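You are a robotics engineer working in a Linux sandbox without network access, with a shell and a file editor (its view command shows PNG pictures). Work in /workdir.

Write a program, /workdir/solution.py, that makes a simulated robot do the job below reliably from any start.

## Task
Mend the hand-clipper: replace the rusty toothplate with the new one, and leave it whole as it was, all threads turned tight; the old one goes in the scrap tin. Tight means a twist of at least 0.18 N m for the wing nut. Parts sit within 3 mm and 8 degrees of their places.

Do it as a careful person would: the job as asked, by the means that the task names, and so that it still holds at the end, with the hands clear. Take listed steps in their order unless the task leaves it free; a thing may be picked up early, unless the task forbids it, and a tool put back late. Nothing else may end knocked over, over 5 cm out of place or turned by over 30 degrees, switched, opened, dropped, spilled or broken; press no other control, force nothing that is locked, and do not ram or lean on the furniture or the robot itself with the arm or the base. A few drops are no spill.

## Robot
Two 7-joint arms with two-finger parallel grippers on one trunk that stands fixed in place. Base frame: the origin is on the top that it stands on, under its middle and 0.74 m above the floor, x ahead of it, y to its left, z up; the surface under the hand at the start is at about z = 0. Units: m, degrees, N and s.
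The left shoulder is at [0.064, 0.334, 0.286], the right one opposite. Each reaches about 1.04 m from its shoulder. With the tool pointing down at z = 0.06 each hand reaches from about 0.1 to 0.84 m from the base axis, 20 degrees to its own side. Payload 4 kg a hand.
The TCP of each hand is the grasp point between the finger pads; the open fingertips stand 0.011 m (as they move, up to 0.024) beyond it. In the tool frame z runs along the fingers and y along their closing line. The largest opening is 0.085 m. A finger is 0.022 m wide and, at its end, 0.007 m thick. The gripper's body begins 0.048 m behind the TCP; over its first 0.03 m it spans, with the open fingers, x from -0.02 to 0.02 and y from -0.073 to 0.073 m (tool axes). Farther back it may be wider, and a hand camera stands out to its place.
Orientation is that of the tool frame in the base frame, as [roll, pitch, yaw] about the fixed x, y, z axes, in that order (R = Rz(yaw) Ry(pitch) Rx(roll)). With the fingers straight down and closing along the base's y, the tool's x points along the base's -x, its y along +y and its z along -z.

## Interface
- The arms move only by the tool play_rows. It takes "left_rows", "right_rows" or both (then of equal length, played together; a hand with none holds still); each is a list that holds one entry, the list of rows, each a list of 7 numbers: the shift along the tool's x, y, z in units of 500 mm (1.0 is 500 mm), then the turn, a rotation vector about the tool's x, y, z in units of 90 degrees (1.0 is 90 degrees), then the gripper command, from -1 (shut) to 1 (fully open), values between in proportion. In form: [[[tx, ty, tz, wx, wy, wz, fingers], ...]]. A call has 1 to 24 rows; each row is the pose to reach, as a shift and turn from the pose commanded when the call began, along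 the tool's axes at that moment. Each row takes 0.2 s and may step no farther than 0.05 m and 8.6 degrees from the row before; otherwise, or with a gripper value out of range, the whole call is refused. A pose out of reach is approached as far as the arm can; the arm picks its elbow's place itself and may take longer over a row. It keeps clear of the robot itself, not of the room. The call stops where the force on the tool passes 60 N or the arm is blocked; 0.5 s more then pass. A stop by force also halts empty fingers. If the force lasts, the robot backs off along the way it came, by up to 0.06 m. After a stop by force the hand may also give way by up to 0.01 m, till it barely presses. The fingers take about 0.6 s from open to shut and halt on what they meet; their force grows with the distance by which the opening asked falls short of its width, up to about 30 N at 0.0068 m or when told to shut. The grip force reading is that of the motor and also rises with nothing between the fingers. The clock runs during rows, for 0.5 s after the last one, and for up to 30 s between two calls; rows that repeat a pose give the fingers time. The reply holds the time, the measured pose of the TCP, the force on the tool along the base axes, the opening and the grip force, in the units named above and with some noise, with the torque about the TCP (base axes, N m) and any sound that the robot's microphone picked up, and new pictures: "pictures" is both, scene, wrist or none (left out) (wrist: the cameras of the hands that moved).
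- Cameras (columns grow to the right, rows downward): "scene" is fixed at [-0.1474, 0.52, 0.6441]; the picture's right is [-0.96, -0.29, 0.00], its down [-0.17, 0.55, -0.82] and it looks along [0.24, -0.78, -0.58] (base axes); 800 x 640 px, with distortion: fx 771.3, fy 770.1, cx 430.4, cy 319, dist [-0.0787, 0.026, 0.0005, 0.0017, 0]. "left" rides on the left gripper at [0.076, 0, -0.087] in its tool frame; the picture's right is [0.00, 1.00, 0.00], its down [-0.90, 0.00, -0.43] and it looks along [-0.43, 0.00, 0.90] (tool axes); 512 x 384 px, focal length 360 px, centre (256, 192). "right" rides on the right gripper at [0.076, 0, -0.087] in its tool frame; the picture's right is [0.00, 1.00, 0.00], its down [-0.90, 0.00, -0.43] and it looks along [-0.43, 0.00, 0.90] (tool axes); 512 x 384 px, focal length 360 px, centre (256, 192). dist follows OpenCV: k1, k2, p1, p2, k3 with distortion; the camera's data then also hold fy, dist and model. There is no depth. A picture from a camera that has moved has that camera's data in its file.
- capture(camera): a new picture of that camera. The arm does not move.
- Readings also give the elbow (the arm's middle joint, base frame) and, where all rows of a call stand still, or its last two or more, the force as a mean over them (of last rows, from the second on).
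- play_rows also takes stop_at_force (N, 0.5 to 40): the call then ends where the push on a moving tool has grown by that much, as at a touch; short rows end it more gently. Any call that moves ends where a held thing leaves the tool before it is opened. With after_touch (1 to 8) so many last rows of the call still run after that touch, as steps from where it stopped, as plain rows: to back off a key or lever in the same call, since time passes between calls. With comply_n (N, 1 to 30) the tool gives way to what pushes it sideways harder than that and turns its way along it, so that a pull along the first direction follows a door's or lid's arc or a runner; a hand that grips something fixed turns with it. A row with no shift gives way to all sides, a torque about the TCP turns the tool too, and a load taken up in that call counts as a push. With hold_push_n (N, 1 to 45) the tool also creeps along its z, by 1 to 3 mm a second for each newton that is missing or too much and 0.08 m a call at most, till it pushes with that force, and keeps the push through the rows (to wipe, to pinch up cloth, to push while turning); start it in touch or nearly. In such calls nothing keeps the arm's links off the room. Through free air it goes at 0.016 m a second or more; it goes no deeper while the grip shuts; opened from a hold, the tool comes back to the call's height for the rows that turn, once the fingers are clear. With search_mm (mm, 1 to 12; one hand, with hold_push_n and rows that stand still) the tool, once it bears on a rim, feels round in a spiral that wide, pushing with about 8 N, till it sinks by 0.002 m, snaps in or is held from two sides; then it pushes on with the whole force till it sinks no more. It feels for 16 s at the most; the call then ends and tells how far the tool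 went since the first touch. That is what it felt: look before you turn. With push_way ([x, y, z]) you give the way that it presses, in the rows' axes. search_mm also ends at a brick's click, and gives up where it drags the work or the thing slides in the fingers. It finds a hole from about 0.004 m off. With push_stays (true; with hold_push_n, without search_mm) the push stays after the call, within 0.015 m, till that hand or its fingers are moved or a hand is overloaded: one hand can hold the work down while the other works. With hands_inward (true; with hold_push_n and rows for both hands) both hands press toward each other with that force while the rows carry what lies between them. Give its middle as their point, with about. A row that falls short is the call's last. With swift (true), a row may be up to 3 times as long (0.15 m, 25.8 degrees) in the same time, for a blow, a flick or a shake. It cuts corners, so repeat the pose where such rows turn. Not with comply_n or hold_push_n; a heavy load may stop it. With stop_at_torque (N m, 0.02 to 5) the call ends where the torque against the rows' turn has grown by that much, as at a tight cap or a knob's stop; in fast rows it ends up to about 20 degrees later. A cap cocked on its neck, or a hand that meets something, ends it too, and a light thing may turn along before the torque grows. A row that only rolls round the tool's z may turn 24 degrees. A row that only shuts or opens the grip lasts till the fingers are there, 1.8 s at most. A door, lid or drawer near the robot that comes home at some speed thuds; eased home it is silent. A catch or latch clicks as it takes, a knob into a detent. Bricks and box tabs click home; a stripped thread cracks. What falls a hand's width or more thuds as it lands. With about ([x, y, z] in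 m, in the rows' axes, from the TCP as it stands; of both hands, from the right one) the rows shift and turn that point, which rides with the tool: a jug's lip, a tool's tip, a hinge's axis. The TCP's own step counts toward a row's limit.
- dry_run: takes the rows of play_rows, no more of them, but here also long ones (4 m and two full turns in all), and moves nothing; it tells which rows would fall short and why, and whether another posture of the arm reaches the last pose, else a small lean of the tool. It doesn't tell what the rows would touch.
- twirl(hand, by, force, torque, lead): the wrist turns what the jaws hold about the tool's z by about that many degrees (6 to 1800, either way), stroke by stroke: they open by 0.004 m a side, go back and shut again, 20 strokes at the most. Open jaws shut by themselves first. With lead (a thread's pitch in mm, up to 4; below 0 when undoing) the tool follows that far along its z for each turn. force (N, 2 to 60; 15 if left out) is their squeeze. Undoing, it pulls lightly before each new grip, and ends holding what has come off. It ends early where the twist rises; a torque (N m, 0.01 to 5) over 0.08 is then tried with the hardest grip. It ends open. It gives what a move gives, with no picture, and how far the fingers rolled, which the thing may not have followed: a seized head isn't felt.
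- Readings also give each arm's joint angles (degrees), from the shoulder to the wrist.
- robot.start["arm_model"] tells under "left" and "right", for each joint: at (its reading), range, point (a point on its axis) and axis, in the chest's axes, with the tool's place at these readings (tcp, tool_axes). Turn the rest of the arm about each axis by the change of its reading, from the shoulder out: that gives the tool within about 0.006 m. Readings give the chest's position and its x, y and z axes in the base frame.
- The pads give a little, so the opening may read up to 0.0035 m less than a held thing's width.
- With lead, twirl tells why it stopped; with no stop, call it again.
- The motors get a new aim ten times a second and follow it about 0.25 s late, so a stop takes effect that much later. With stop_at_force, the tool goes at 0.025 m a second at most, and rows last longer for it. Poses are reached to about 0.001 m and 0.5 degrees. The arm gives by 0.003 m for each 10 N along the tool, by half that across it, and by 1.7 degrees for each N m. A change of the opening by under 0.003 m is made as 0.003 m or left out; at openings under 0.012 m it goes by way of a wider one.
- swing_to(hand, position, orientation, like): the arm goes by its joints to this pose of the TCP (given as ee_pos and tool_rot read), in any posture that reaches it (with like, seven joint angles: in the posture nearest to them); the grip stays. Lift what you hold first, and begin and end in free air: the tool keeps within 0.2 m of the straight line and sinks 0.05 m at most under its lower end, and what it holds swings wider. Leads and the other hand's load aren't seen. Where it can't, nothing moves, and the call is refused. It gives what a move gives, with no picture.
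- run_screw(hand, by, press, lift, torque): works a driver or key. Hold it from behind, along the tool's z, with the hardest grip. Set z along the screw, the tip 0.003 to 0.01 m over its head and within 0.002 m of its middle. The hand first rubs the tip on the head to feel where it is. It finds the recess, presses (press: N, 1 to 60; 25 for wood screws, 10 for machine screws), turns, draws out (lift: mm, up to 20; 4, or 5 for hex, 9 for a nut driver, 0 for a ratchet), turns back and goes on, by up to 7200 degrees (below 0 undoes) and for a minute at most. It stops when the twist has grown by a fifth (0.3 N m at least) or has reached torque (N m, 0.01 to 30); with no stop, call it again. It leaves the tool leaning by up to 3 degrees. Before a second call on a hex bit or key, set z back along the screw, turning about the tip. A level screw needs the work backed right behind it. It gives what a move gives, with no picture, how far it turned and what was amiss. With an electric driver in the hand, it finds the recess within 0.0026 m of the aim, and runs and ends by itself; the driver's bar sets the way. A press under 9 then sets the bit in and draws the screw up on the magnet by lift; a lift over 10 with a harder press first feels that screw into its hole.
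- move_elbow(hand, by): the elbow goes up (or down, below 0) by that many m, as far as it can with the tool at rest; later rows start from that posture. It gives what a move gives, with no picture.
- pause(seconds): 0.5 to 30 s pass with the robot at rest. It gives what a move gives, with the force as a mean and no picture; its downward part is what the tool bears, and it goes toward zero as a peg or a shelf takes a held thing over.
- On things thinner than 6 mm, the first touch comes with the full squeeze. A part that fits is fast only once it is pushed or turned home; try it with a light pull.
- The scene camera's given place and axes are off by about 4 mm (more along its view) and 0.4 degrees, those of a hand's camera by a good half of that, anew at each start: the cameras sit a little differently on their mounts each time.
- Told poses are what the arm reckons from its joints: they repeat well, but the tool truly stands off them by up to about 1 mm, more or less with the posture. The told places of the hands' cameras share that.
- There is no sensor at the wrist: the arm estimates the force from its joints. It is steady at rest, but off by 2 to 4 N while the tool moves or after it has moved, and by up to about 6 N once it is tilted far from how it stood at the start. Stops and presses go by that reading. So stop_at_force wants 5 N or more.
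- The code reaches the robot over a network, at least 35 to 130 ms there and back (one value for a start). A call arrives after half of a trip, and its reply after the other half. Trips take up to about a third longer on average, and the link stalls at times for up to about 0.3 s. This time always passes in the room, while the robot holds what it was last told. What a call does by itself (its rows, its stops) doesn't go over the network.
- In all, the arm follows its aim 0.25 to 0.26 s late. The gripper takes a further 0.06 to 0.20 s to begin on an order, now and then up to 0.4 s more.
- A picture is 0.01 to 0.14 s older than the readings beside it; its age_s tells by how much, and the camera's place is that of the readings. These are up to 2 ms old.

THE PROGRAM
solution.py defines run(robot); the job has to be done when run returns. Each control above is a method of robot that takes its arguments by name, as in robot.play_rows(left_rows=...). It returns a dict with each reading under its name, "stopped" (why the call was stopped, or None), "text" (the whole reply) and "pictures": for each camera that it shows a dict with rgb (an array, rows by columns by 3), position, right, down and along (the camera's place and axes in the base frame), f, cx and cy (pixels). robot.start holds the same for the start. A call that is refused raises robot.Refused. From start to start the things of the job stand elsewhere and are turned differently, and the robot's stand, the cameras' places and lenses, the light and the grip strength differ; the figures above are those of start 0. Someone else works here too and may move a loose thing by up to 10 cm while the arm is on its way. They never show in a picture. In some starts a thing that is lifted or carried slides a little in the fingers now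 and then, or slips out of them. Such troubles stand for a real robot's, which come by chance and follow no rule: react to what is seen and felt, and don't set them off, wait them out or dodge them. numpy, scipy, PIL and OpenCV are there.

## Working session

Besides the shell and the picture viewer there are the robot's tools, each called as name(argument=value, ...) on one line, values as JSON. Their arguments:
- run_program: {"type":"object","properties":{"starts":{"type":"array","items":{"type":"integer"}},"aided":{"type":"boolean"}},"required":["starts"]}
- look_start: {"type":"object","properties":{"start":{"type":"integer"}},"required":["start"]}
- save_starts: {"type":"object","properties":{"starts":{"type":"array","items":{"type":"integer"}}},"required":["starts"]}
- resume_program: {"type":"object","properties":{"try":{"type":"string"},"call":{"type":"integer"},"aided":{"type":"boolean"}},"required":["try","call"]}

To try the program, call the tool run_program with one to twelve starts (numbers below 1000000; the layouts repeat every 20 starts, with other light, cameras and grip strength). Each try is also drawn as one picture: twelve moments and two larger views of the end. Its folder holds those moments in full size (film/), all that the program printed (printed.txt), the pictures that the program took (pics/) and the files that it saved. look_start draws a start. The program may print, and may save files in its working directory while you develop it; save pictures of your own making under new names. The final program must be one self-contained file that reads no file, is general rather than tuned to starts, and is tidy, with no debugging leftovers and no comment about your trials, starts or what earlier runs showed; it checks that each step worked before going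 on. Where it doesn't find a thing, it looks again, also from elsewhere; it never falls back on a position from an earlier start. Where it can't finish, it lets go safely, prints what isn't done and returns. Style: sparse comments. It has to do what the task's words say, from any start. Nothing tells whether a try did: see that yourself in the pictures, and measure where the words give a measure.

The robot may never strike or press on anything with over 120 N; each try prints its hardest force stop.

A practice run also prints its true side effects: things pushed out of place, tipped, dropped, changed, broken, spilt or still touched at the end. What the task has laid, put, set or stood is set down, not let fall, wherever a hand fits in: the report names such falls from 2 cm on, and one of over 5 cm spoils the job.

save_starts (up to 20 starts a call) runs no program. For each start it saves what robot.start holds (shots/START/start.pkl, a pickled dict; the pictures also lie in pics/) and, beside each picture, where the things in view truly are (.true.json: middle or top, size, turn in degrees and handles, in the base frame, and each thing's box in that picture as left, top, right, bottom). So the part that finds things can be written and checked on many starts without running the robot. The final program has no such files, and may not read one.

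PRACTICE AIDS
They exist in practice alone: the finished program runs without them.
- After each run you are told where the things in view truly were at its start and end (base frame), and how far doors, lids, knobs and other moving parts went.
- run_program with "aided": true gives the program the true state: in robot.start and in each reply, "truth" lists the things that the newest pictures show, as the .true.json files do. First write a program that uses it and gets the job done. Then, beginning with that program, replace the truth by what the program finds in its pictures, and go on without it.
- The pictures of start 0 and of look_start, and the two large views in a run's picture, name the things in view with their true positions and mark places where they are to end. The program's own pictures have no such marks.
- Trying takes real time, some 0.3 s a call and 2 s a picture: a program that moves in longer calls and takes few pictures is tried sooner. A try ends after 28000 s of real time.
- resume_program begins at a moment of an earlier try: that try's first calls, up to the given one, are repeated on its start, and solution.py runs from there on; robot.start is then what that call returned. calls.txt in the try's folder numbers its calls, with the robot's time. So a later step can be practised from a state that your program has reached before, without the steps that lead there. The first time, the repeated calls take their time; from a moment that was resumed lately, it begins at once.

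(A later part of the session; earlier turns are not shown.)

```bash
cd /workdir && cat src/d_arm.py src/e_bench.py src/f1_parts.py src/f2_move.py
```

```text
DOWN = np.diag([-1.0, 1.0, -1.0])
SHOULDERS = {'left': np.array([60.0, 330.0, 286.0]), 'right': np.array([60.0, -330.0, 286.0])}
UPPER_ARM, FOREARM, HAND = 420.8, 314.4, 309.5
LENS, GAZE = np.array([76.0, 0.0, -87.0]), 25.5


class Trouble(Exception):
    """A step went wrong, and may be tried again."""


class Slipped(Trouble):
    pass


def tool_pose(p, yaw, tilt=0.0):
    """Fingers down; at yaw 0 they close along y with the camera toward -x. Tilt lowers the camera's side."""
    return pose(p, turn(UP * yaw) @ DOWN @ turn([0, -tilt, 0]))


def view_pose(target, yaw, distance, slant=GAZE):
    """The tool pose whose camera looks at the target, that many degrees off the vertical."""
    T = tool_pose((0, 0, 0), yaw, slant - GAZE)
    return pose(target - apply(T, LENS + turn([0, -GAZE, 0]) @ UP * distance), T)


def lean(T):
    return rotvec(align(-UP, T[:3, 2]))


def heading(T):
    return yaw_of(turn(-lean(T)) @ T[:3, :3] @ DOWN)


def headed(T, yaw):
    return pose(T[:3, 3], turn(lean(T)) @ turn(UP * yaw) @ DOWN)


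def bearing(v):
    return np.degrees(np.arctan2(v[1], v[0]))


def posture(T):
    """The left arm with its elbow up: mm left to the ends of its reach, wrist roll, and elbow and wrist points."""
    shoulder, wrist = SHOULDERS['left'], apply(T, (0, 0, -HAND))
    line = wrist - shoulder
    d = np.clip(norm(line), 120, UPPER_ARM + FOREARM - 1)
    across = unit(np.cross(UP, line))
    elbow = shoulder + UPPER_ARM * turn(-across * np.degrees(np.arccos((UPPER_ARM ** 2 + d * d - FOREARM ** 2) / (2 * UPPER_ARM * d)))) @ unit(line)
    bend = np.cross(wrist - elbow, T[:3, 2])
    bend = unit(bend * np.sign(bend @ across) + 20 * across)
    roll = wrap(180 + np.degrees(np.arctan2(np.cross(bend, T[:3, 1]) @ T[:3, 2], bend @ T[:3, 1])))
    room = min(norm(line) - 245, 722 - norm(line), norm(line[:2]) - 150, 5 * (112 - angle(wrist - elbow, T[:3, 2])))
    return room, roll, elbow, wrist


def between(A, B, spin, shares):
    a, b, yaw = lean(A), lean(B), heading(A)
    return [pose(A[:3, 3] + (B[:3, 3] - A[:3, 3]) * s, turn(a + (b - a) * s) @ turn(UP * (yaw + spin * s)) @ DOWN) for s in shares]


class Arm:
    def __init__(self, robot, side):
        self.robot, self.side, self.mount = robot, side, np.eye(4)
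        self.read(robot.start)
        self.aim, self.opening = self.tool.copy(), self.width
        self.lens = inv(self.tool) @ camera_pose(robot.start['pictures'][side])

    def read(self, reply):
        def get(key):
            return np.array(reply[f'{self.side}_{key}'], float)
        self.tool = pose(get('ee_pos') * 1000, Rotation.from_euler('xyz', get('tool_rot'), degrees=True).as_matrix())
        self.width, self.joints = float(get('gripper_width')) * 1000, get('joint angles')
        self.force, self.torque, self.elbow = get('contact_force'), get('ft_torque'), get('elbow') * 1000
        self.reply = reply

    @property
    def place(self):
        return self.tool

    def rows(self, poses, openings):
        steps = [inv(self.aim) @ T for T in poses]
        return {self.side + '_rows': [[[float(v) for v in (*S[:3, 3] / 500, *rotvec(S) / 90, np.clip(w / 42.5 - 1, -1, 1))]
                                       for S, w in zip(steps, openings)]]}

    def play(self, poses, openings=None, **options):
        """Returns None when the rows ran to their end, else 'touch', 'short' or 'blocked'."""
        openings = openings or [self.opening] * len(poses)
        for i in range(0, len(poses), 24):
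            part = poses[i:i + 24]
            self.read(self.robot.play_rows(**self.rows(part, openings[i:i + 24]), **options))
            stopped, self.opening = self.reply['stopped'] or '', openings[i:i + 24][-1]
            if "row's line" in stopped:
                line = [T for A, B in zip([self.aim] + part, part) for T in between(A, B, wrap(heading(B) - heading(A)), np.linspace(0, 1, 11))]
                self.aim = min(line, key=lambda T: norm((T - self.tool)[:3] * (50, 50, 50, 1)))
                return 'touch'
            if stopped or 'out of reach' in self.reply['text']:
                self.aim = self.tool.copy()
                if 'left the tool' in stopped:
                    raise Slipped('it slipped out of the fingers')
                return 'touch' if 'asked' in stopped else 'blocked' if stopped else 'short'
            self.aim = part[-1].copy()
        return None

    def spin(self, T):
        """The turn about the vertical to T that the wrist's range allows."""
        least = wrap(heading(T) - heading(self.aim))
        if self.side == 'right' or abs(least) < 25 and norm(T[:3, 3] - self.aim[:3, 3]) < 120:
            return least
        (_, now, _, wrist), (_, then, _, goal) = posture(self.aim), posture(T)
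        now += 360 * round((self.joints[6] - now) / 360)
        now += wrap(bearing(goal - SHOULDERS['left']) - bearing(wrist - SHOULDERS['left']))
        rolls = {s: then + 360 * round((now - s - then) / 360) for s in (least, least - 360, least + 360)}
        return min(rolls, key=lambda s: abs(s) + 25 * max(abs(rolls[s]) - 175, 0))

    def move(self, T, opening=None, pace=40, spin=None, hold=0, **options):
        spin = self.spin(T) if spin is None else spin
        n = int(np.ceil(max(norm(T[:3, 3] - self.aim[:3, 3]) / pace, (abs(spin) + norm(lean(T) - lean(self.aim))) / 8, 1)))
        poses = between(self.aim, T, spin, np.minimum(np.arange(1, n + hold + 1) / n, 1))
        return self.play(poses, None if opening is None else [opening] * len(poses), **options)

    def grip(self, opening):
        self.play([self.aim], [opening])

    def miss(self, T, point):
        return apply(T, point) - apply(self.tool, point)

    def settle(self, T, point=(0, 0, 0), within=0.4, tries=4):
        """Take out the arm's steady error at a point of the tool."""
        for _ in range(tries):
            if np.abs(self.miss(T, point)).max() <= within and norm(rotvec(inv(T) @ self.tool)) < 0.45:
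                break
            error = inv(self.aim) @ self.tool
            self.aim = self.aim @ pose(0.7 * error[:3, 3], turn(0.7 * rotvec(error)))
            self.move(T, hold=1)

    def twist(self):
        """The torque about the vertical, as a mean at rest."""
        readings = []
        for _ in range(3):
            self.read(self.robot.pause(seconds=0.5))
            readings.append(self.torque[2])
        return np.mean(readings)

    def raise_elbow(self):
        self.read(self.robot.move_elbow(hand=self.side, by=0.3))

    def askew(self):
        """Whether the arm has left the posture that the plans reckon with."""
        _, roll, elbow, _ = posture(self.tool)
        return norm(self.elbow - elbow) > 140 or abs(wrap(self.joints[6] - roll)) > 70

    def swing(self, T):
        _, roll, _, wrist = posture(T)
        like = [float(a) for a in (-bearing(wrist - SHOULDERS['left']), 20, 0, 60, 0, 100, roll)]
        orientation = Rotation.from_matrix(T[:3, :3]).as_euler('xyz', degrees=True).tolist()
        self.read(self.robot.swing_to(hand=self.side, position=(T[:3, 3] / 1000).tolist(), orientation=orientation, like=like))
        self.aim = T

    def picture(self):
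        data = self.robot.capture(camera=self.side)['pictures'][self.side]
        self.tool = camera_pose(data) @ inv(self.lens)
        picture = Picture(data, self.tool, self.width)
        picture.place(self.mount)
        return picture


POLE = np.array([(0, 0, 110), (-54, 0, 310), (-215, 0, 900)], float)
ROBOT = [cylinder(0, 0, 52, 0, 90), box(-110, 77, -32, 32, 90, 112), *(np.vstack([circle(*a, 22), circle(*b, 22)]) for a, b in zip(POLE, POLE[1:])),
         cylinder(60, 330, 58, 0, 900), cylinder(60, -330, 62, 0, 900)]
BODY = Shape([cylinder(0, 0, 46, z - 30, z, 16) for z in range(-68, -310, -40)] + [box(40, 97, -49, 49, -117, -70)], step=8).points


def hand_points(opening):
    return np.vstack([hand_shape(opening).points, BODY])


def strain(T):
    """Zero where the left arm holds this pose with ease; more near its limits, near the trunk or with a straight wrist."""
    room, roll, elbow, wrist = posture(T)
    forearm = elbow + np.linspace(0, 1, 12)[:, None] * (wrist - elbow)
    gap = norm(np.cross(forearm - POLE[0], unit(POLE[2] - POLE[0])), axis=1).min()
    bend = np.cross(unit(wrist - elbow), T[:3, 2]) @ unit(np.cross(UP, wrist - SHOULDERS['left']))
    return max(25 - room, 0) + max(abs(roll) - 165, 0) + max(100 - gap, 0) + 60 * max(0.3 - bend, 0) * (T[2, 2] > -0.94)


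def uplifted(T, z):
    """T raised toward the height z, as far as the left arm reaches."""
    least = min(posture(T)[0], 0)
    while T[2, 3] < z - 0.1 and posture(raised(T, 5))[0] > least:
        T = raised(T, min(z - T[2, 3], 5))
    return T


class Bench:
    """A map of the table: how high whatever stands on it may reach."""
    CELL, CORNER, SIZE, TALL = 3.0, np.array([-160.0, -560.0]), (300, 380), 300.0

    def __init__(self, pictures):
        tints = np.vstack([p.tint[::4, ::4].reshape(-1, 3) for p in pictures])
        self.wood = np.median(tints[tints[:, 0] > np.percentile(tints[:, 0], [10, 85]).mean()], 0)
        self.free, self.known = np.zeros((int(self.TALL) // 10, *self.SIZE), bool), np.zeros(self.SIZE, bool)
        self.centres = np.dstack([*np.indices(self.SIZE) * self.CELL + self.CORNER[:, None, None], np.zeros(self.SIZE)])
        for picture in pictures:
            self.carve(picture)
        self.explain(ROBOT[:4], np.eye(4))

    def wooden(self, picture):
        warm, purple, light = np.moveaxis(picture.tint - self.wood, 2, 0)
        return (warm > -0.2) & (warm < 0.3) & (np.abs(purple) < 0.11) & (light > -0.9)

    def red(self, picture):
        warm, purple, _ = np.moveaxis(picture.tint - self.wood, 2, 0)
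        return (warm > 0.1) & (purple > 0.4)

    def rusty(self, picture):
        warm, purple, _ = np.moveaxis(picture.tint - self.wood, 2, 0)
        return (warm > 0.2) & (purple > 0.08) & (warm - purple > -0.05)

    def blueness(self, picture):
        return cv2.morphologyEx(np.clip(self.wood[0] - picture.tint[..., 0], 0, 1).astype(np.float32), cv2.MORPH_CLOSE, np.ones((5, 5), np.uint8))

    def blue(self, picture):
        return self.blueness(picture) > 0.8

    def carve(self, picture):
        """Wherever the camera sees the bare top, the way there is free."""
        bare = cv2.morphologyEx(self.wooden(picture).astype(np.uint8), cv2.MORPH_OPEN, np.ones((5, 5), np.uint8))
        _, labels, stats, _ = cv2.connectedComponentsWithStats(bare)
        free = (bare > 0) & (stats[:, cv2.CC_STAT_AREA] > 0.06 * bare.size)[labels]
        free &= ~picture.cover(hand_solids(picture.width), picture.tool, 2)
        free = cv2.copyMakeBorder(cv2.medianBlur(free.astype(np.uint8), 5)[1:-1, 1:-1], 1, 1, 1, 1, cv2.BORDER_CONSTANT)
        for z in range(0, int(min(self.TALL, picture.eye[2] - 60)), 10):
            self.free[z // 10] |= picture.sample(free, picture.project(self.centres + UP * z)) > 0
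        self.level()

    def level(self):
        """Builds up from the table what may be solid: a thing may lean, but nothing floats."""
        layer = foot = ~(self.free[0] | self.known)
        self.heights = np.zeros(self.SIZE, np.float32)
        for k, free in enumerate(self.free):
            layer = (self.widen(layer.astype(np.uint8), 6) > 0) & foot & ~free
            self.heights[layer] = 10 * (k + 1)

    def cells(self, points):
        return np.clip(((points[..., :2] - self.CORNER) / self.CELL).round().astype(int), 0, np.array(self.SIZE) - 1)

    def at(self, relief, points):
        i = self.cells(points)
        return relief[i[..., 0], i[..., 1]]

    def tops(self, solids):
        tops = np.zeros(self.SIZE, np.float32)
        for solid in sorted(solids, key=lambda s: s[:, 2].max()):
            cv2.fillConvexPoly(tops, cv2.convexHull(self.cells(solid)[:, ::-1].astype(np.int32)), float(solid[:, 2].max()))
        return tops

    def widen(self, relief, margin):
        return cv2.dilate(relief, cv2.getStructuringElement(cv2.MORPH_ELLIPSE, (2 * round(margin / self.CELL) + 1,) * 2))

    def explain(self, solids, T):
        """A thing of known shape stands here, and is kept track of by itself from now on."""
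        self.known |= self.widen(self.tops([apply(T, s) for s in solids]), 12) > 0
        self.level()

    def relief(self, things, margin):
        return self.widen(np.maximum(self.heights, self.tops(ROBOT + [apply(T, s) for shape, T in things for s in shape.solids])), margin)

    def clearance(self, relief, points):
        return (points[..., 2] - self.at(relief, points)).min()

    def odd(self, picture, z, grow=0):
        """Pixels that show something low other than the bare top."""
        mask = cv2.dilate((~self.wooden(picture)).astype(np.uint8), np.ones((2 * grow + 1,) * 2, np.uint8)) > 0
        low = self.at(cv2.dilate(cv2.erode(self.heights, np.ones((5, 5), np.uint8)), np.ones((9, 9), np.uint8)), picture.spots(z)) < z + 110
        return mask & low & ~picture.cover(hand_solids(picture.width), picture.tool, 3)


class Pinch:
    """A way to take a part: where the fingertips go, at which yaws, the part's width there and the opening for it."""

    def __init__(self, tip, yaws, width, opening):
        self.tip, self.yaws, self.width, self.opening = np.array(tip, float), yaws, width, opening

    def grip(self, yaw, tilt=0):
        return tool_pose(self.tip + UP * 10 * abs(np.sin(np.radians(tilt))), yaw, tilt) @ flat(0, 0, -finger_reach(self.width))


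class Part:
    """entry: how far over its seat its hole meets the stud or pins. The first pinch is the usual one; the others serve when it has fallen
    (a long part is turned over by its tail).
    turns, rolls: turns about z and x that leave it the same. play: by how much it may sit turned. bias: how far forward it is best seated."""

    def __init__(self, name, shape, entry, pinches, turns=(0,), rolls=(0,), play=6, bias=0.0):
        self.name, self.shape, self.entry, self.turns, self.rolls, self.play, self.bias = name, shape, entry, turns, rolls, play, bias
        self.usual, *self.others = [Pinch(*p) for p in pinches]
        self.pinch, self.held, self.carrier, self.offset = self.usual, shape, None, None
        self.fitted = self.faulty = self.lost = self.astray = self.slid = False
        self.failures = self.searches = 0
        self.long, self.withdrawal = shape.radius > 60, flat(0, 0, -1.2 * shape.radius)

    @property
    def place(self):
        return self.offset if self.carrier is None else self.carrier.place @ self.offset

    @property
    def middle(self):
        return apply(self.place, self.shape.middle)

    def set(self, place, carrier=None):
        self.carrier, self.offset = carrier, place if carrier is None else inv(carrier.place) @ place

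    def grips(self):
        """Ways to take it as it lies: how awkward each is, its pinch, and the tool's pose on the part."""
        for yaw, tilt in itertools.product(self.usual.yaws, (0,) if self.fitted else (0, -12, 12, -22, 22, -32, 32, -42)):
            yield abs(tilt) + 20 * bool(tilt), self.usual, self.usual.grip(yaw, tilt)
        others = [self.others[int(tilt_of(self.place) > 70)]] if self.long else self.others
        for pinch in others if self.astray else ():
            for yaw, tilt, side, depth in itertools.product(pinch.yaws, range(-180, 180, 12), (-8, -4, 0, 4, 8), (2, 4, 7)):
                yield 90 - 6 * min(depth, 11 - abs(side)), pinch, tool_pose(pinch.tip, yaw, tilt) @ flat(side, 0, depth - finger_reach(pinch.width))

    def attitudes(self):
        """The ways it may lean, the likeliest first."""
        tilts = (15, 180, 30, 163) if self.long else (25, 180, 110, 55, 85, 145)
        leans = [(tilt, way) for tilt in tilts for way in range(0, 360 // len(self.turns), 45) if tilt < 180 or not way]
        return [np.eye(4)] + [pose(R=turn(turn(UP * way) @ (tilt, 0, 0))) for tilt, way in leans]

    def righted(self, grip, pinch):
        """The most upright pose in which it can be laid down with this grip, by a hand at yaw 0."""
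        hand = apply(grip, hand_points(pinch.opening))
        poses = [lying(self.shape, tool_pose((0, 0, 0), 0, tilt) @ inv(grip)) for tilt in range(-80 if self.long else -55, 45, 5)]
        poses = [T for T in poses if not self.long or apply(T, self.shape.middle)[2] < apply(T, pinch.tip)[2] + 20]
        T = min(poses, key=lambda T: tilt_of(T) + 30 * max(-1.5 - apply(T, hand)[:, 2].min(), 0))
        return T if tilt_of(T) > 10 else lying(self.shape, flat(0, 0, 0, yaw_of(T)))

    def turned(self, yaw, roll=0):
        return about(self.shape.middle, turn(UP * yaw) @ turn([roll, 0, 0]))

    def sits(self, seat, high=2.0):
        off = inv(seat) @ self.place
        gap, yaw = apply(off, self.shape.middle) - self.shape.middle, min(abs(wrap(yaw_of(off) - t)) for t in self.turns)
        return norm(gap[:2]) < 2.7 and abs(gap[2]) < high and tilt_of(off) < 7 and yaw < self.play


def lying(shape, T, z=0.0):
    return raised(T, z - apply(T, shape.corners)[:, 2].min())


def centred(shape, T, spot):
    return flat(*(spot - apply(T, shape.middle))[:2]) @ T


def toothplate(name):
    return Part(name, PLATE, 6, [((0, 18.4, 40.5), (270, 90), 11.6, 24), ((0, 20, 36.4), (90, 270), 42.2, 56), ((0, 21.3, 36.4), (0, 180), 24.4, 38)], bias=1.0)


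LOOSE = 19  # a loose thing may have been moved anywhere
SURVEY = [(380, 0, 400, 0, -15), (400, 230, 400, 30, -15), (350, 200, 400, 180, 0), (330, 20, 400, 180, -5),
          (450, -110, 370, 180, -12), (300, -130, 400, 180, -10), (240, -120, 400, 90, -22)]


class Mover:
    """Knows the things on the bench, and steers the left hand between them."""

    def __init__(self, robot):
        self.arm, self.idle = Arm(robot, 'left'), Arm(robot, 'right')
        every = range(0, 360, 30)
        self.nut = Part('wing nut', NUT, 8, [((0, 0, 72.5), (0, 180), 14, 45), ((0, 0, 84.5), (90, 270), 32, 46), ((0, 0, 74.5), (0, 180), 14, 28)], (0, 180), play=180)
        self.washer = Part('washer', WASHER, 16, [((0, 0, 63.4), every, 20, 34), ((0, 0, 65.9), every, 20, 30)], every, (0, 180), play=180)
        self.cover = Part('head cover', COVER, 20.3, [((0, 0, 50), (90, 270), 42.8, 57), ((0, 0, 53), (90, 270), 42.8, 57), ((0, -1.5, 58), (0, 180), 56.9, 72)], bias=0.5)
        self.spring = Part('spring', SPRING, 7, [((0, -20.5, 52.3), (90, 270), 24, 33), ((0, -20.5, 50.5), (0, 180), 12, 24)], (0, 180), range(0, 360, 5), play=10)
        self.lever = Part('finger lever', LEVER, 36.5, [((17.2, -48, 42.9), (287.3,), 9.3, 20), ((22.7, -64, 46.9), (289.4, 109.4), 9.3, 20),
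                                                          ((32.3, -121, 46.9), (267, 87), 9.3, 20)])
        self.handle = Part('thumb handle', HANDLE, 43, [((-14.5, -47, 36.5), (252.7,), 9.3, 20), ((-18.8, -60, 40.4), (250.6, 70.6), 9.3, 20),
                                                         ((-30.3, -121, 40.4), (272, 92), 9.3, 20)], bias=-0.7)
        self.old, self.new = toothplate('rusty toothplate'), toothplate('new toothplate')
        self.parts = [self.nut, self.washer, self.cover, self.lever, self.spring, self.handle, self.old, self.new]
        self.bench = self.block = self.tin = None
        self.tours = 0

    def cargo(self):
        return [p for p in self.parts if p.carrier is self.arm or p.carrier and p.carrier.carrier is self.arm]

    def things(self, *skip):
        things = [(BLOCK, self.block), (TIN, self.tin)] + [(p.shape, p.place) for p in self.parts if p not in skip and not p.lost]
        return [(shape, T) for shape, T in things if T is not None]

    def body(self, opening):
        """Points of the hand and of what it holds, in the tool's frame."""
        return np.vstack([hand_points(opening)] + [apply(inv(self.arm.tool) @ p.place, p.shape.points) for p in self.cargo()])

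    def go(self, T, opening=None, **options):
        if self.arm.move(T, opening, **options):
            raise Trouble('the arm did not get where it was sent')

    def limber(self):
        """Brings the elbow up, and the whole arm back to its usual posture if need be."""
        arm = self.arm
        arm.raise_elbow()
        if arm.askew():
            for z in (200, 300, 400):
                arm.move(raised(arm.aim, max(z - arm.aim[2, 3], 0)))
                arm.raise_elbow()
            if arm.askew() and arm.aim[2, 3] > 150:
                arm.swing(tool_pose((350, 50, 430), 60))

    def routes(self, T):
        """Ways to T as a first pose and legs with their turns: straight, or ever higher, turning on the way or at one point of it."""
        start, spin = self.arm.aim, self.arm.spin(T)
        yield start, [(T, spin)]
        for z in np.arange(max(start[2, 3], T[2, 3]), 430, 14):
            A, B = uplifted(start, z), uplifted(T, z)
            yield A, [(B, spin)]
            for via in (A, B, tool_pose((320, 0, z), 0)):
                yield A, [(headed(via, heading(A)), 0), (headed(via, heading(B)), spin), (B, 0)]

    def travel(self, T, opening=None):
        arm = self.arm
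        relief, body = np.maximum(self.bench.relief(self.things(*self.cargo()), 12), LOOSE), self.body(opening or arm.width)
        for first, legs in self.routes(T):
            poses = (P for A, (B, spin) in zip([first] + [B for B, _ in legs], legs) for P in between(A, B, spin, np.linspace(0, 1, 30)))
            if all(self.bench.clearance(relief, apply(P, body)) > 8 for P in poses):
                break
        else:
            raise Trouble('there is no free way')
        if first[2, 3] > arm.aim[2, 3] + 1:
            self.go(first)
        if opening and opening < arm.opening:
            arm.grip(opening)
        for B, spin in legs + [(T, 0)]:
            if not np.allclose(B, arm.aim, atol=0.01):
                self.go(B, opening, spin=spin)

    def hardship(self, T, relief, body, gap=0.5):
        return strain(T) + 20 * np.clip(gap - self.bench.clearance(relief, apply(T, body)), 0, 50)

    def hover(self, T, least, openings=(None,)):
        """Go to the lowest roomy place over T."""
        relief = self.bench.relief(self.things(*self.cargo()), 12)
        for height in range(least, 300, 15):
            for opening in openings:
                if self.bench.clearance(relief, apply(raised(T, height), self.body(opening or self.arm.width))) > 8:
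                    return self.travel(raised(T, height), opening)
        raise Trouble('there is no room for the hand')

    def view(self, target, distance, yaw=None, taken=()):
        """A picture of the target, from the handiest side or from about that yaw, and unlike those already taken."""
        relief, body = self.bench.relief(self.things(*self.cargo()), 18), self.body(85)
        yaw = heading(self.arm.aim) if yaw is None else yaw
        options = [(abs(wrap(y - yaw)) / 4 + abs(slant - GAZE) + far / 2, view_pose(target, y, distance + far, slant))
                   for y in range(0, 360, 15) for slant in (GAZE, 12, 0, 38, 50) for far in (0, 50, 120)]
        options = [(cost + sum(3 * max(22 - angle(apply(T, LENS) - target, p.eye - target), 0) for p in taken), T) for cost, T in options]
        T = min(options, key=lambda o: o[0] + 3 * self.hardship(o[1], relief, body, 12))[1]
        self.travel(T, None if self.cargo() else 85)
        return self.arm.picture()

    def tour(self):
        arm, pictures, shift = self.arm, [], (0, 30, -30)[self.tours % 3]
        self.tours += 1
        if self.bench:
            self.travel(tool_pose((380, 0, 400), heading(arm.aim)))
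        for x, y, z, yaw, tilt in SURVEY:
            arm.move(tool_pose((x + shift, y - shift, z), yaw, tilt), None if self.cargo() else 85)
            arm.raise_elbow()
            pictures.append(arm.picture())
        return pictures
```

```bash
cd /workdir && cat src/a_geometry.py src/c_models.py src/f4_hand.py
```

```text
"""Mend the hand-clipper. Lengths are in mm and angles in degrees, except at the robot's interface."""
import copy
import itertools

import cv2
import numpy as np
from scipy import ndimage
from scipy.spatial import ConvexHull
from scipy.spatial.transform import Rotation

UP = np.array([0.0, 0.0, 1.0])
inv = np.linalg.inv
norm = np.linalg.norm


def unit(v):
    return v / np.maximum(norm(v, axis=-1, keepdims=True), 1e-9)


def wrap(angle):
    return (angle + 180) % 360 - 180


def turn(vector):
    return Rotation.from_rotvec(vector, degrees=True).as_matrix()


def rotvec(R):
    return Rotation.from_matrix(R[:3, :3]).as_rotvec(degrees=True)


def pose(p=(0, 0, 0), R=np.eye(3)):
    T = np.eye(4)
    T[:3, :3], T[:3, 3] = R[:3, :3], p
    return T


def flat(x, y, z=0.0, yaw=0.0):
    return pose((x, y, z), turn(UP * yaw))


def about(point, R):
    return pose(point, R) @ pose(-point)


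def raised(T, dz):
    return flat(0, 0, dz) @ T


def apply(T, points):
    return np.asarray(points, float) @ T[:3, :3].T + T[:3, 3]


def yaw_of(T):
    return np.degrees(np.arctan2(T[1, 0] - T[0, 1], T[0, 0] + T[1, 1]))


def angle(a, b):
    return np.degrees(np.arctan2(norm(np.cross(a, b)), np.dot(a, b)))


def tilt_of(T):
    return angle(T[:3, 2], UP)


def align(a, b):
    """The least turn that takes direction a to b."""
    axis = np.cross(a, b)
    if norm(axis) < 1e-6:
        axis = np.cross(a, np.eye(3)[np.argmin(np.abs(a))])
    return turn(unit(axis) * angle(a, b))


def box(x0, x1, y0, y1, z0, z1):
    return np.array([(x, y, z) for x in (x0, x1) for y in (y0, y1) for z in (z0, z1)], float)


def circle(x, y, z, r, n=24):
    a = np.arange(n) * 2 * np.pi / n
    return np.c_[x + r * np.cos(a), y + r * np.sin(a), np.full(n, z)]


def cylinder(x, y, r, z0, z1, n=24):
    return np.vstack([circle(x, y, z0, r, n), circle(x, y, z1, r, n)])


def rod(nodes, z, r, tall=None):
    nodes, solids = np.array([(x, y, z) for x, y in nodes], float), []
    ring = circle(0, 0, 0, 1, 12)
    for a, b in zip(nodes, nodes[1:]):
        section = np.outer(ring[:, 0], unit(np.cross(b - a, UP))) * r + np.outer(ring[:, 1], UP) * (tall or r)
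        solids.append(np.vstack([a + section, b + section]))
    return solids


def pair(solid, axis=0):
    return [solid, solid * np.where(np.arange(3) == axis, -1, 1)]


class Shape:
    """Convex solids, and marks: outlines of holes or print, anticlockwise as seen from outside."""

    def __init__(self, solids, marks=(), step=1.5):
        self.solids = [np.asarray(s, float) for s in solids]
        hulls = [ConvexHull(s) for s in self.solids]
        faces = [np.unique(h.equations.round(5), axis=0) for h in hulls]
        self.planes = np.vstack(faces)
        self.first = np.cumsum([0] + [len(f) for f in faces[:-1]])
        self.corners = np.vstack(self.solids)
        self.low, self.high = self.corners.min(0), self.corners.max(0)
        self.middle = (self.low + self.high) / 2
        self.radius = norm(self.corners - self.middle, axis=1).max()
        self.inner = np.vstack([(s + s.mean(0)) / 2 for s in self.solids])
        vertices = np.vstack([self.corners, *marks])
        edges, start = [], 0
        for k, hull in enumerate(hulls):
            normals = hull.equations[:, :3]
            for i, others in enumerate(hull.neighbors):
                for corner, j in enumerate(others):
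                    if i < j and normals[i] @ normals[j] < 0.9999:
                        edges.append([*(start + np.delete(hull.simplices[i], corner)), k, *normals[i], *normals[j]])
            start += len(hull.points)
        for mark in marks:
            normal = unit(np.cross(mark[1] - mark[0], mark[2] - mark[1]))
            edges += [[start + i, start + (i + 1) % len(mark), -1, *normal, *normal] for i in range(len(mark))]
            start += len(mark)
        edges = np.array(edges)
        ends = edges[:, :2].astype(int)
        spans = vertices[ends[:, 1]] - vertices[ends[:, 0]]
        counts = np.maximum(np.round(norm(spans, axis=1) / step), 1).astype(int)
        which = np.repeat(np.arange(len(edges)), counts)
        share = np.concatenate([(np.arange(c) + 0.5) / c for c in counts])
        points = vertices[ends[which, 0]] + spans[which] * share[:, None]
        n1, n2, owner = edges[which, 3:6], edges[which, 6:9], edges[which, 2]
        sharp = (n1 * n2).sum(1) < 0.6
        inward = np.where(sharp, -0.1, 0)[:, None]
        keep = (owner < 0) | ((self.depth(points + 0.3 * n1 + inward * n2) < 0) & (self.depth(points + 0.3 * n2 + inward * n1) < 0))
        self.points, self.tangents, self.n1, self.n2 = points[keep], unit(spans[which])[keep], n1[keep], n2[keep]
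        self.marked = owner[keep] < 0
        self.sharp = sharp[keep]
        self.length = (norm(spans, axis=1) / counts)[which][keep]
        self.bias = np.zeros(len(self.points))

    def depth(self, points):
        """How far inside each point lies; below 0 it is at least that far outside."""
        gaps = points @ self.planes[:, :3].T + self.planes[:, 3]
        return -np.maximum.reduceat(gaps, self.first, axis=1).min(1)

    def hides(self, points, eye, margin):
        a = points @ self.planes[:, :3].T + self.planes[:, 3] - margin
        slope = self.planes[:, :3] @ eye + self.planes[:, 3] - margin - a
        t = -a / np.where(np.abs(slope) < 1e-9, 1e-9, slope)
        enter = np.maximum.reduceat(np.where(slope < 0, t, 0), self.first, axis=1)
        leave = np.minimum.reduceat(np.where(slope < 0, 1, t), self.first, axis=1)
        return (np.maximum(enter, 0) < np.minimum(leave, 1)).any(1)

    def outline(self, eye):
        """Indices of the edge points that are seen from eye."""
        sight = unit(eye - self.points)
        a, b = (sight * self.n1).sum(1), (sight * self.n2).sum(1)
        index = np.flatnonzero(np.where(self.marked, a > 0.25, (a * b < 0) | (self.sharp & (a > 0.12) & (b > 0.12))))
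        return index[~self.hides(self.points[index], eye, -0.25)]


def bore(x, y, r, z0, z1):
    return [circle(x, y, z1, r, 16), circle(x, y, z0, r, 16)[::-1]]


def slab(half, y0, y1, z0, z1):
    return box(-half, half, y0, y1, z0, z1)


# The clipper's parts are drawn as assembled: origin on the table under the stud, y toward the teeth.
STUD_TOP, PIN_TOP = 78.0, 41.0
BLOCK = Shape(
    [slab(54.5, -143.8, 49.5, 0, 30), slab(24.1, -28.1, 24.7, 30, 35), slab(24.1, 23, 36.1, 30, 34.3),
     *pair(box(22.2, 43.8, -25.9, 1.9, 30, 37)), box(18, 43.8, -111.7, -94.2, 30, 41.5), box(-43.8, -18, -111.7, -94.2, 30, 35),
     cylinder(0, 0, 2.9, 35, STUD_TOP, 12), *pair(cylinder(14, 16.8, 1.8, 35, PIN_TOP, 8)), cylinder(-9.9, -19.3, 1.8, 35, PIN_TOP, 8)],
    [circle(x, y, 30.3, 3.7, 16) for x in (-46, 46) for y in (38, -132)] + [circle(x, -12, 38.6, 3.8, 16) for x in (-34, 34)], step=2.5)
PLATE = Shape(
    [slab(21.1, 9.1, 24.9, 35, 37.7), slab(21.1, 24.9, 33.5, 35, 37.3), slab(5.7, 13.4, 23.3, 37.7, 49)],
    bore(14, 16.8, 2.8, 35, 37.7) + bore(-14, 16.8, 2.8, 35, 37.7))
HANDLE = Shape(
    [cylinder(0, 0, 9.2, 35, 40.8), slab(8, 4.5, 12.4, 38.5, 40.8), box(-16.9, 3.1, -34.2, -7.8, 35, 40.8),
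     box(-16.9, -13.4, -26.1, -15.5, 40.8, 51.4),
     *rod([(-9.6, -31), (-16.9, -54.5), (-25.9, -80), (-30.9, -105.2), (-30.1, -127.4), (-25.9, -141.8)], 40.4, 4.45, 5.4),
     *rod([(-26, -70.3), (-34.8, -67.6), (-42.1, -58.4)], 40.9, 2.3)],
    bore(0, 0, 3.3, 35, 40.8) + bore(-10, -19.3, 2.6, 35, 40.8))
LEVER = Shape(
    [cylinder(0, 0, 10.1, 41.5, 47.9), *pair(box(7.2, 10.5, 3, 22.3, 41.5, 47.9)), box(-12.3, 16.6, -29.5, -8.2, 41.5, 44.5),
     slab(10.5, -13.5, -11.4, 44.5, 49), slab(10.5, -29.7, -27.5, 44.5, 49), box(13, 17.1, -26.1, -15.2, 44.5, 51.4),
     *rod([(11.6, -30), (19.2, -54.5), (28.2, -80), (33.1, -105.1), (32, -126.9), (28.1, -140)], 46.9, 4.45, 5.4)],
    bore(0, 0, 3.3, 41.5, 47.9))
SPRING = Shape([cylinder(0, 0, 5.7, -11.6, 11.6, 16)[:, ::-1] + (0, -20.5, 50.5)])
COVER = Shape(
    [slab(21.5, -30, 26.9, 57.7, 62), *pair(box(18.8, 21.5, -30, 26.9, 40, 57.7)), slab(18.8, 24.5, 26.9, 40, 57.7)],
    bore(0, 0, 3.5, 57.7, 62) + [np.array([(-7, 14.3, 62), (7, 14.3, 62), (0, 23.8, 62)])])
WASHER = Shape([cylinder(0, 0, 10.2, 62, 69.8)], bore(0, 0, 3, 62, 69.8))
WING = [(6, 71.8), (13.7, 76), (16.1, 84.7), (15.6, 88.6), (9.1, 87.1), (6.2, 78.9)]
NUT = Shape([cylinder(0, 0, 7.2, 70, 78.9), *pair(np.array([(x, y, z) for x, z in WING for y in (-2, 2)]))], bore(0, 0, 3.1, 70, 78.9))
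CLIPPER = Shape(BLOCK.solids[:6] + COVER.solids[:1] + HANDLE.solids[4:9] + LEVER.solids[7:], step=6)
TIN = Shape([slab(53, -41, 41, 0, 4), *pair(box(50, 55, -42.5, 42.5, 0, 24)), *pair(slab(55, 38, 42.5, 0, 24), 1)], step=4)


class Handler(Finder):
    """Picks the parts up and lays them down."""
    straight, shunned = False, ()

    def effort(self, T, pinch, tight, wide):
        return self.hardship(T, tight, hand_points(pinch.opening)) + self.hardship(T, wide, BODY, 8)

    def choose_grip(self, part):
        loose = self.kin(part) + [p for p in self.parts if p.fitted and part.fitted]
        things = [t for t in self.things(*loose) if not (part.fitted and t[0] is BLOCK)]
        tight, wide = self.bench.relief(things, 3), self.bench.relief(things, 12)
        options = []
        for cost, pinch, grip in part.grips():
            T = part.place @ grip
            slant, slope = norm(lean(T)), abs(90 - angle(T[:3, 1], UP))
            if slant < 58:
                cost += self.effort(T, pinch, tight, wide) + abs(wrap(heading(T) - heading(self.arm.aim))) / 40
                options.append((cost + max(slant - 42, 0) + 2 * max(slope - 15, 0), pinch, grip))
        best = 900, None, None
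        for cost, pinch, grip in sorted(options, key=lambda o: o[0]):
            if cost < best[0]:
                best = min(best, (cost + part.astray * (3 if part.long else 1) * tilt_of(part.righted(grip, pinch)), pinch, grip), key=lambda o: o[0])
        if best[1] is None:
            raise Trouble(f'the {part.name} lies where the fingers do not get at it')
        part.pinch = best[1]
        return part.place @ best[2]

    def approach(self, part, T):
        opening, up = part.pinch.opening, unit(UP - T[:3, 1] * T[2, 1])
        if abs(wrap(heading(T) - heading(self.arm.aim))) > 10 or norm(lean(T) - lean(self.arm.aim)) > 10:
            self.hover(T, 45, (opening,))
        for height, within in ((22, 0.6), (0, 0.4)):
            if self.arm.move(pose(up * height) @ T, opening, pace=5, stop_at_force=8):
                self.go(raised(self.arm.aim, 30))
                raise Trouble(f'the fingers met something beside the {part.name}')
            self.arm.settle(pose(up * height) @ T, within=within)

    def shut(self, part):
        for _ in range(3):
            if not self.arm.opening and abs(self.arm.width - part.pinch.width + 0.7) < 3:
                return
            self.arm.grip(0)
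        self.let_go(part)
        raise Trouble(f'the {part.name} was not between the fingers')

    def let_go(self, part):
        self.arm.grip(part.pinch.opening)
        part.set(part.place)
        self.go(raised(self.arm.aim, 30))

    def reach_for(self, part, choose):
        """Comes over the part and looks, till it lies where it was thought to."""
        for _ in range(3):
            T, before = choose(part), part.middle
            self.hover(T, 45, (85, 60, part.pinch.opening))
            if not self.spot(part, self.arm.picture()):
                break
            if norm((part.middle - before)[:2]) < 8:
                return choose(part)
        self.miss(part, 'is not where it was')

    def pick(self, part):
        arm = self.arm
        T = self.reach_for(part, self.choose_grip)
        self.approach(part, T)
        self.shut(part)
        picture, others = self.showing(part, arm.picture()), self.screens(part)
        tip, across = apply(part.place, part.pinch.tip), arm.tool[:3, 1]
        shift = across * ((arm.tool[:3, 3] - tip) @ across)
        squeezed, frame = pose(shift) @ about(tip, align(T[:3, 1], across)) @ part.place, flat(*(tip + shift), heading(arm.tool))
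        part.set(max((fit(part.shape, S, [picture], (0, 2, 0, 0, 0, 4), frame, others) for S in (squeezed, part.place)), key=lambda f: f[1])[0], arm)
        part.held = imprint(part.shape, part.place, picture, others)
        lift = part.entry + 4 if part.fitted else max(part.entry + 4, 12) if part.astray else 12
        self.straight = part.pinch is part.usual and norm(lean(T)) < 1 and not part.astray
        part.fitted = part.faulty = part.astray = part.slid = False
        if arm.move(raised(arm.aim, lift), pace=5, stop_at_force=15):
            raise Trouble(f'the {part.name} is stuck')

    def regard(self, part, picture):
        """Sees whether the part has slid in the fingers."""
        if self.arm.width < part.pinch.width - 5:
            raise Slipped(f'the {part.name} is no longer held')
        frame, others = self.arm.tool @ flat(0, 0, finger_reach(part.pinch.width) - 5), self.screens(part)
        pictures, slack = [self.showing(part, picture)], (0.5, 0.1, 2, 0.5, 2, 0.3)
        _, still = fit(part.held, part.place, pictures, (0.05,) * 6, frame, others, (1, 0.8))
        T, slid = max((fit(part.held, raised(part.place, -drop), pictures, slack, frame, others) for drop in (-2, 0, 2, 4, 6, 8)), key=lambda f: f[1])
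        if slid > min(still + 0.15, 1.7 * still + 0.01):
            part.set(T, self.arm)
            part.slid = True

    def holding(self, part, goal):
        """The tool pose that brings the held part to goal."""
        return goal @ inv(part.offset)

    def parking(self, part):
        """A bare spot nearby, from which the part is easy to take again."""
        things, here, level = self.things(*self.cargo()), part.middle, part.righted(inv(part.offset), part.pinch)
        upright = tilt_of(level) < 1
        clear, wide, tight = (self.bench.relief(things, margin) for margin in (33 if upright else 70, 12, 3))
        spots = self.bench.centres[::4, ::4][clear[::4, ::4] == 0]
        spots = spots[(spots[:, 0] > (90 if upright else 220)) & (norm(spots - self.block[:3, 3], axis=1) < 480)]
        hurdles = self.bench.at(clear, here + np.linspace(0, 1, 16)[:, None, None] * (spots - here)).max(0)
        options = [(norm(spot - here) + 2 * max(hurdle - 80, 0) + abs(swing) / 2, spot, swing)
                   for spot, hurdle in zip(spots, hurdles) if all(norm(spot - s) > 60 for s in self.shunned) for swing in range(-180, 180, 30)]
        for _, spot, swing in sorted(options, key=lambda o: o[0]):
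            goal = centred(part.shape, flat(0, 0, 0, heading(self.arm.aim) + swing) @ level, spot)
            corners, T = apply(goal, part.shape.corners), self.holding(part, goal)
            corners = np.vstack([corners, corners - corners[:, 2:] * goal[:3, 2]])
            if self.bench.at(clear, corners).max() > 0 or corners[:, 0].min() < 90:
                continue
            if any(self.hardship(S, wide, hand_points(part.pinch.opening), -2) > 0 for S in ([T] if upright else [T, T @ part.withdrawal])):
                continue
            grips = [goal @ part.usual.grip(yaw) for yaw in part.usual.yaws]
            if not upright or any(self.effort(S, part.usual, tight, wide) + self.hardship(raised(S, 45), wide, hand_points(85), 8) == 0 for S in grips):
                return goal
        raise Trouble('there is no free spot on the table')

    def set_down(self, part, goal):
        """Lowers the part till it is borne, and lets go."""
        self.travel(raised(self.holding(part, goal), 30))
        self.regard(part, self.arm.picture())
        T = self.holding(part, goal)
        touched = self.arm.move(raised(T, 8), pace=5, stop_at_force=7) or self.arm.move(raised(T, -7), pace=2, stop_at_force=5)
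        if touched != 'touch' or self.arm.tool[2, 3] > T[2, 3] + 7:
            self.go(raised(self.arm.aim, 20))
            self.shunned += (apply(goal, part.shape.middle),)
            raise Trouble(f'the {part.name} did not come down as it should')
        self.arm.grip(part.pinch.opening)
        part.set(goal)

    def park(self, part):
        """A part that is laid down askew sinks toward upright as the hand draws back, and is then looked for."""
        goal = self.parking(part)
        self.set_down(part, goal)
        part.lost = tilt_of(goal) > 1
        if part.lost:
            self.go(self.arm.aim @ part.withdrawal, pace=8)
        self.go(raised(self.arm.aim, 30))
        part.lost = part.lost or not self.spot(part, self.arm.picture())
```

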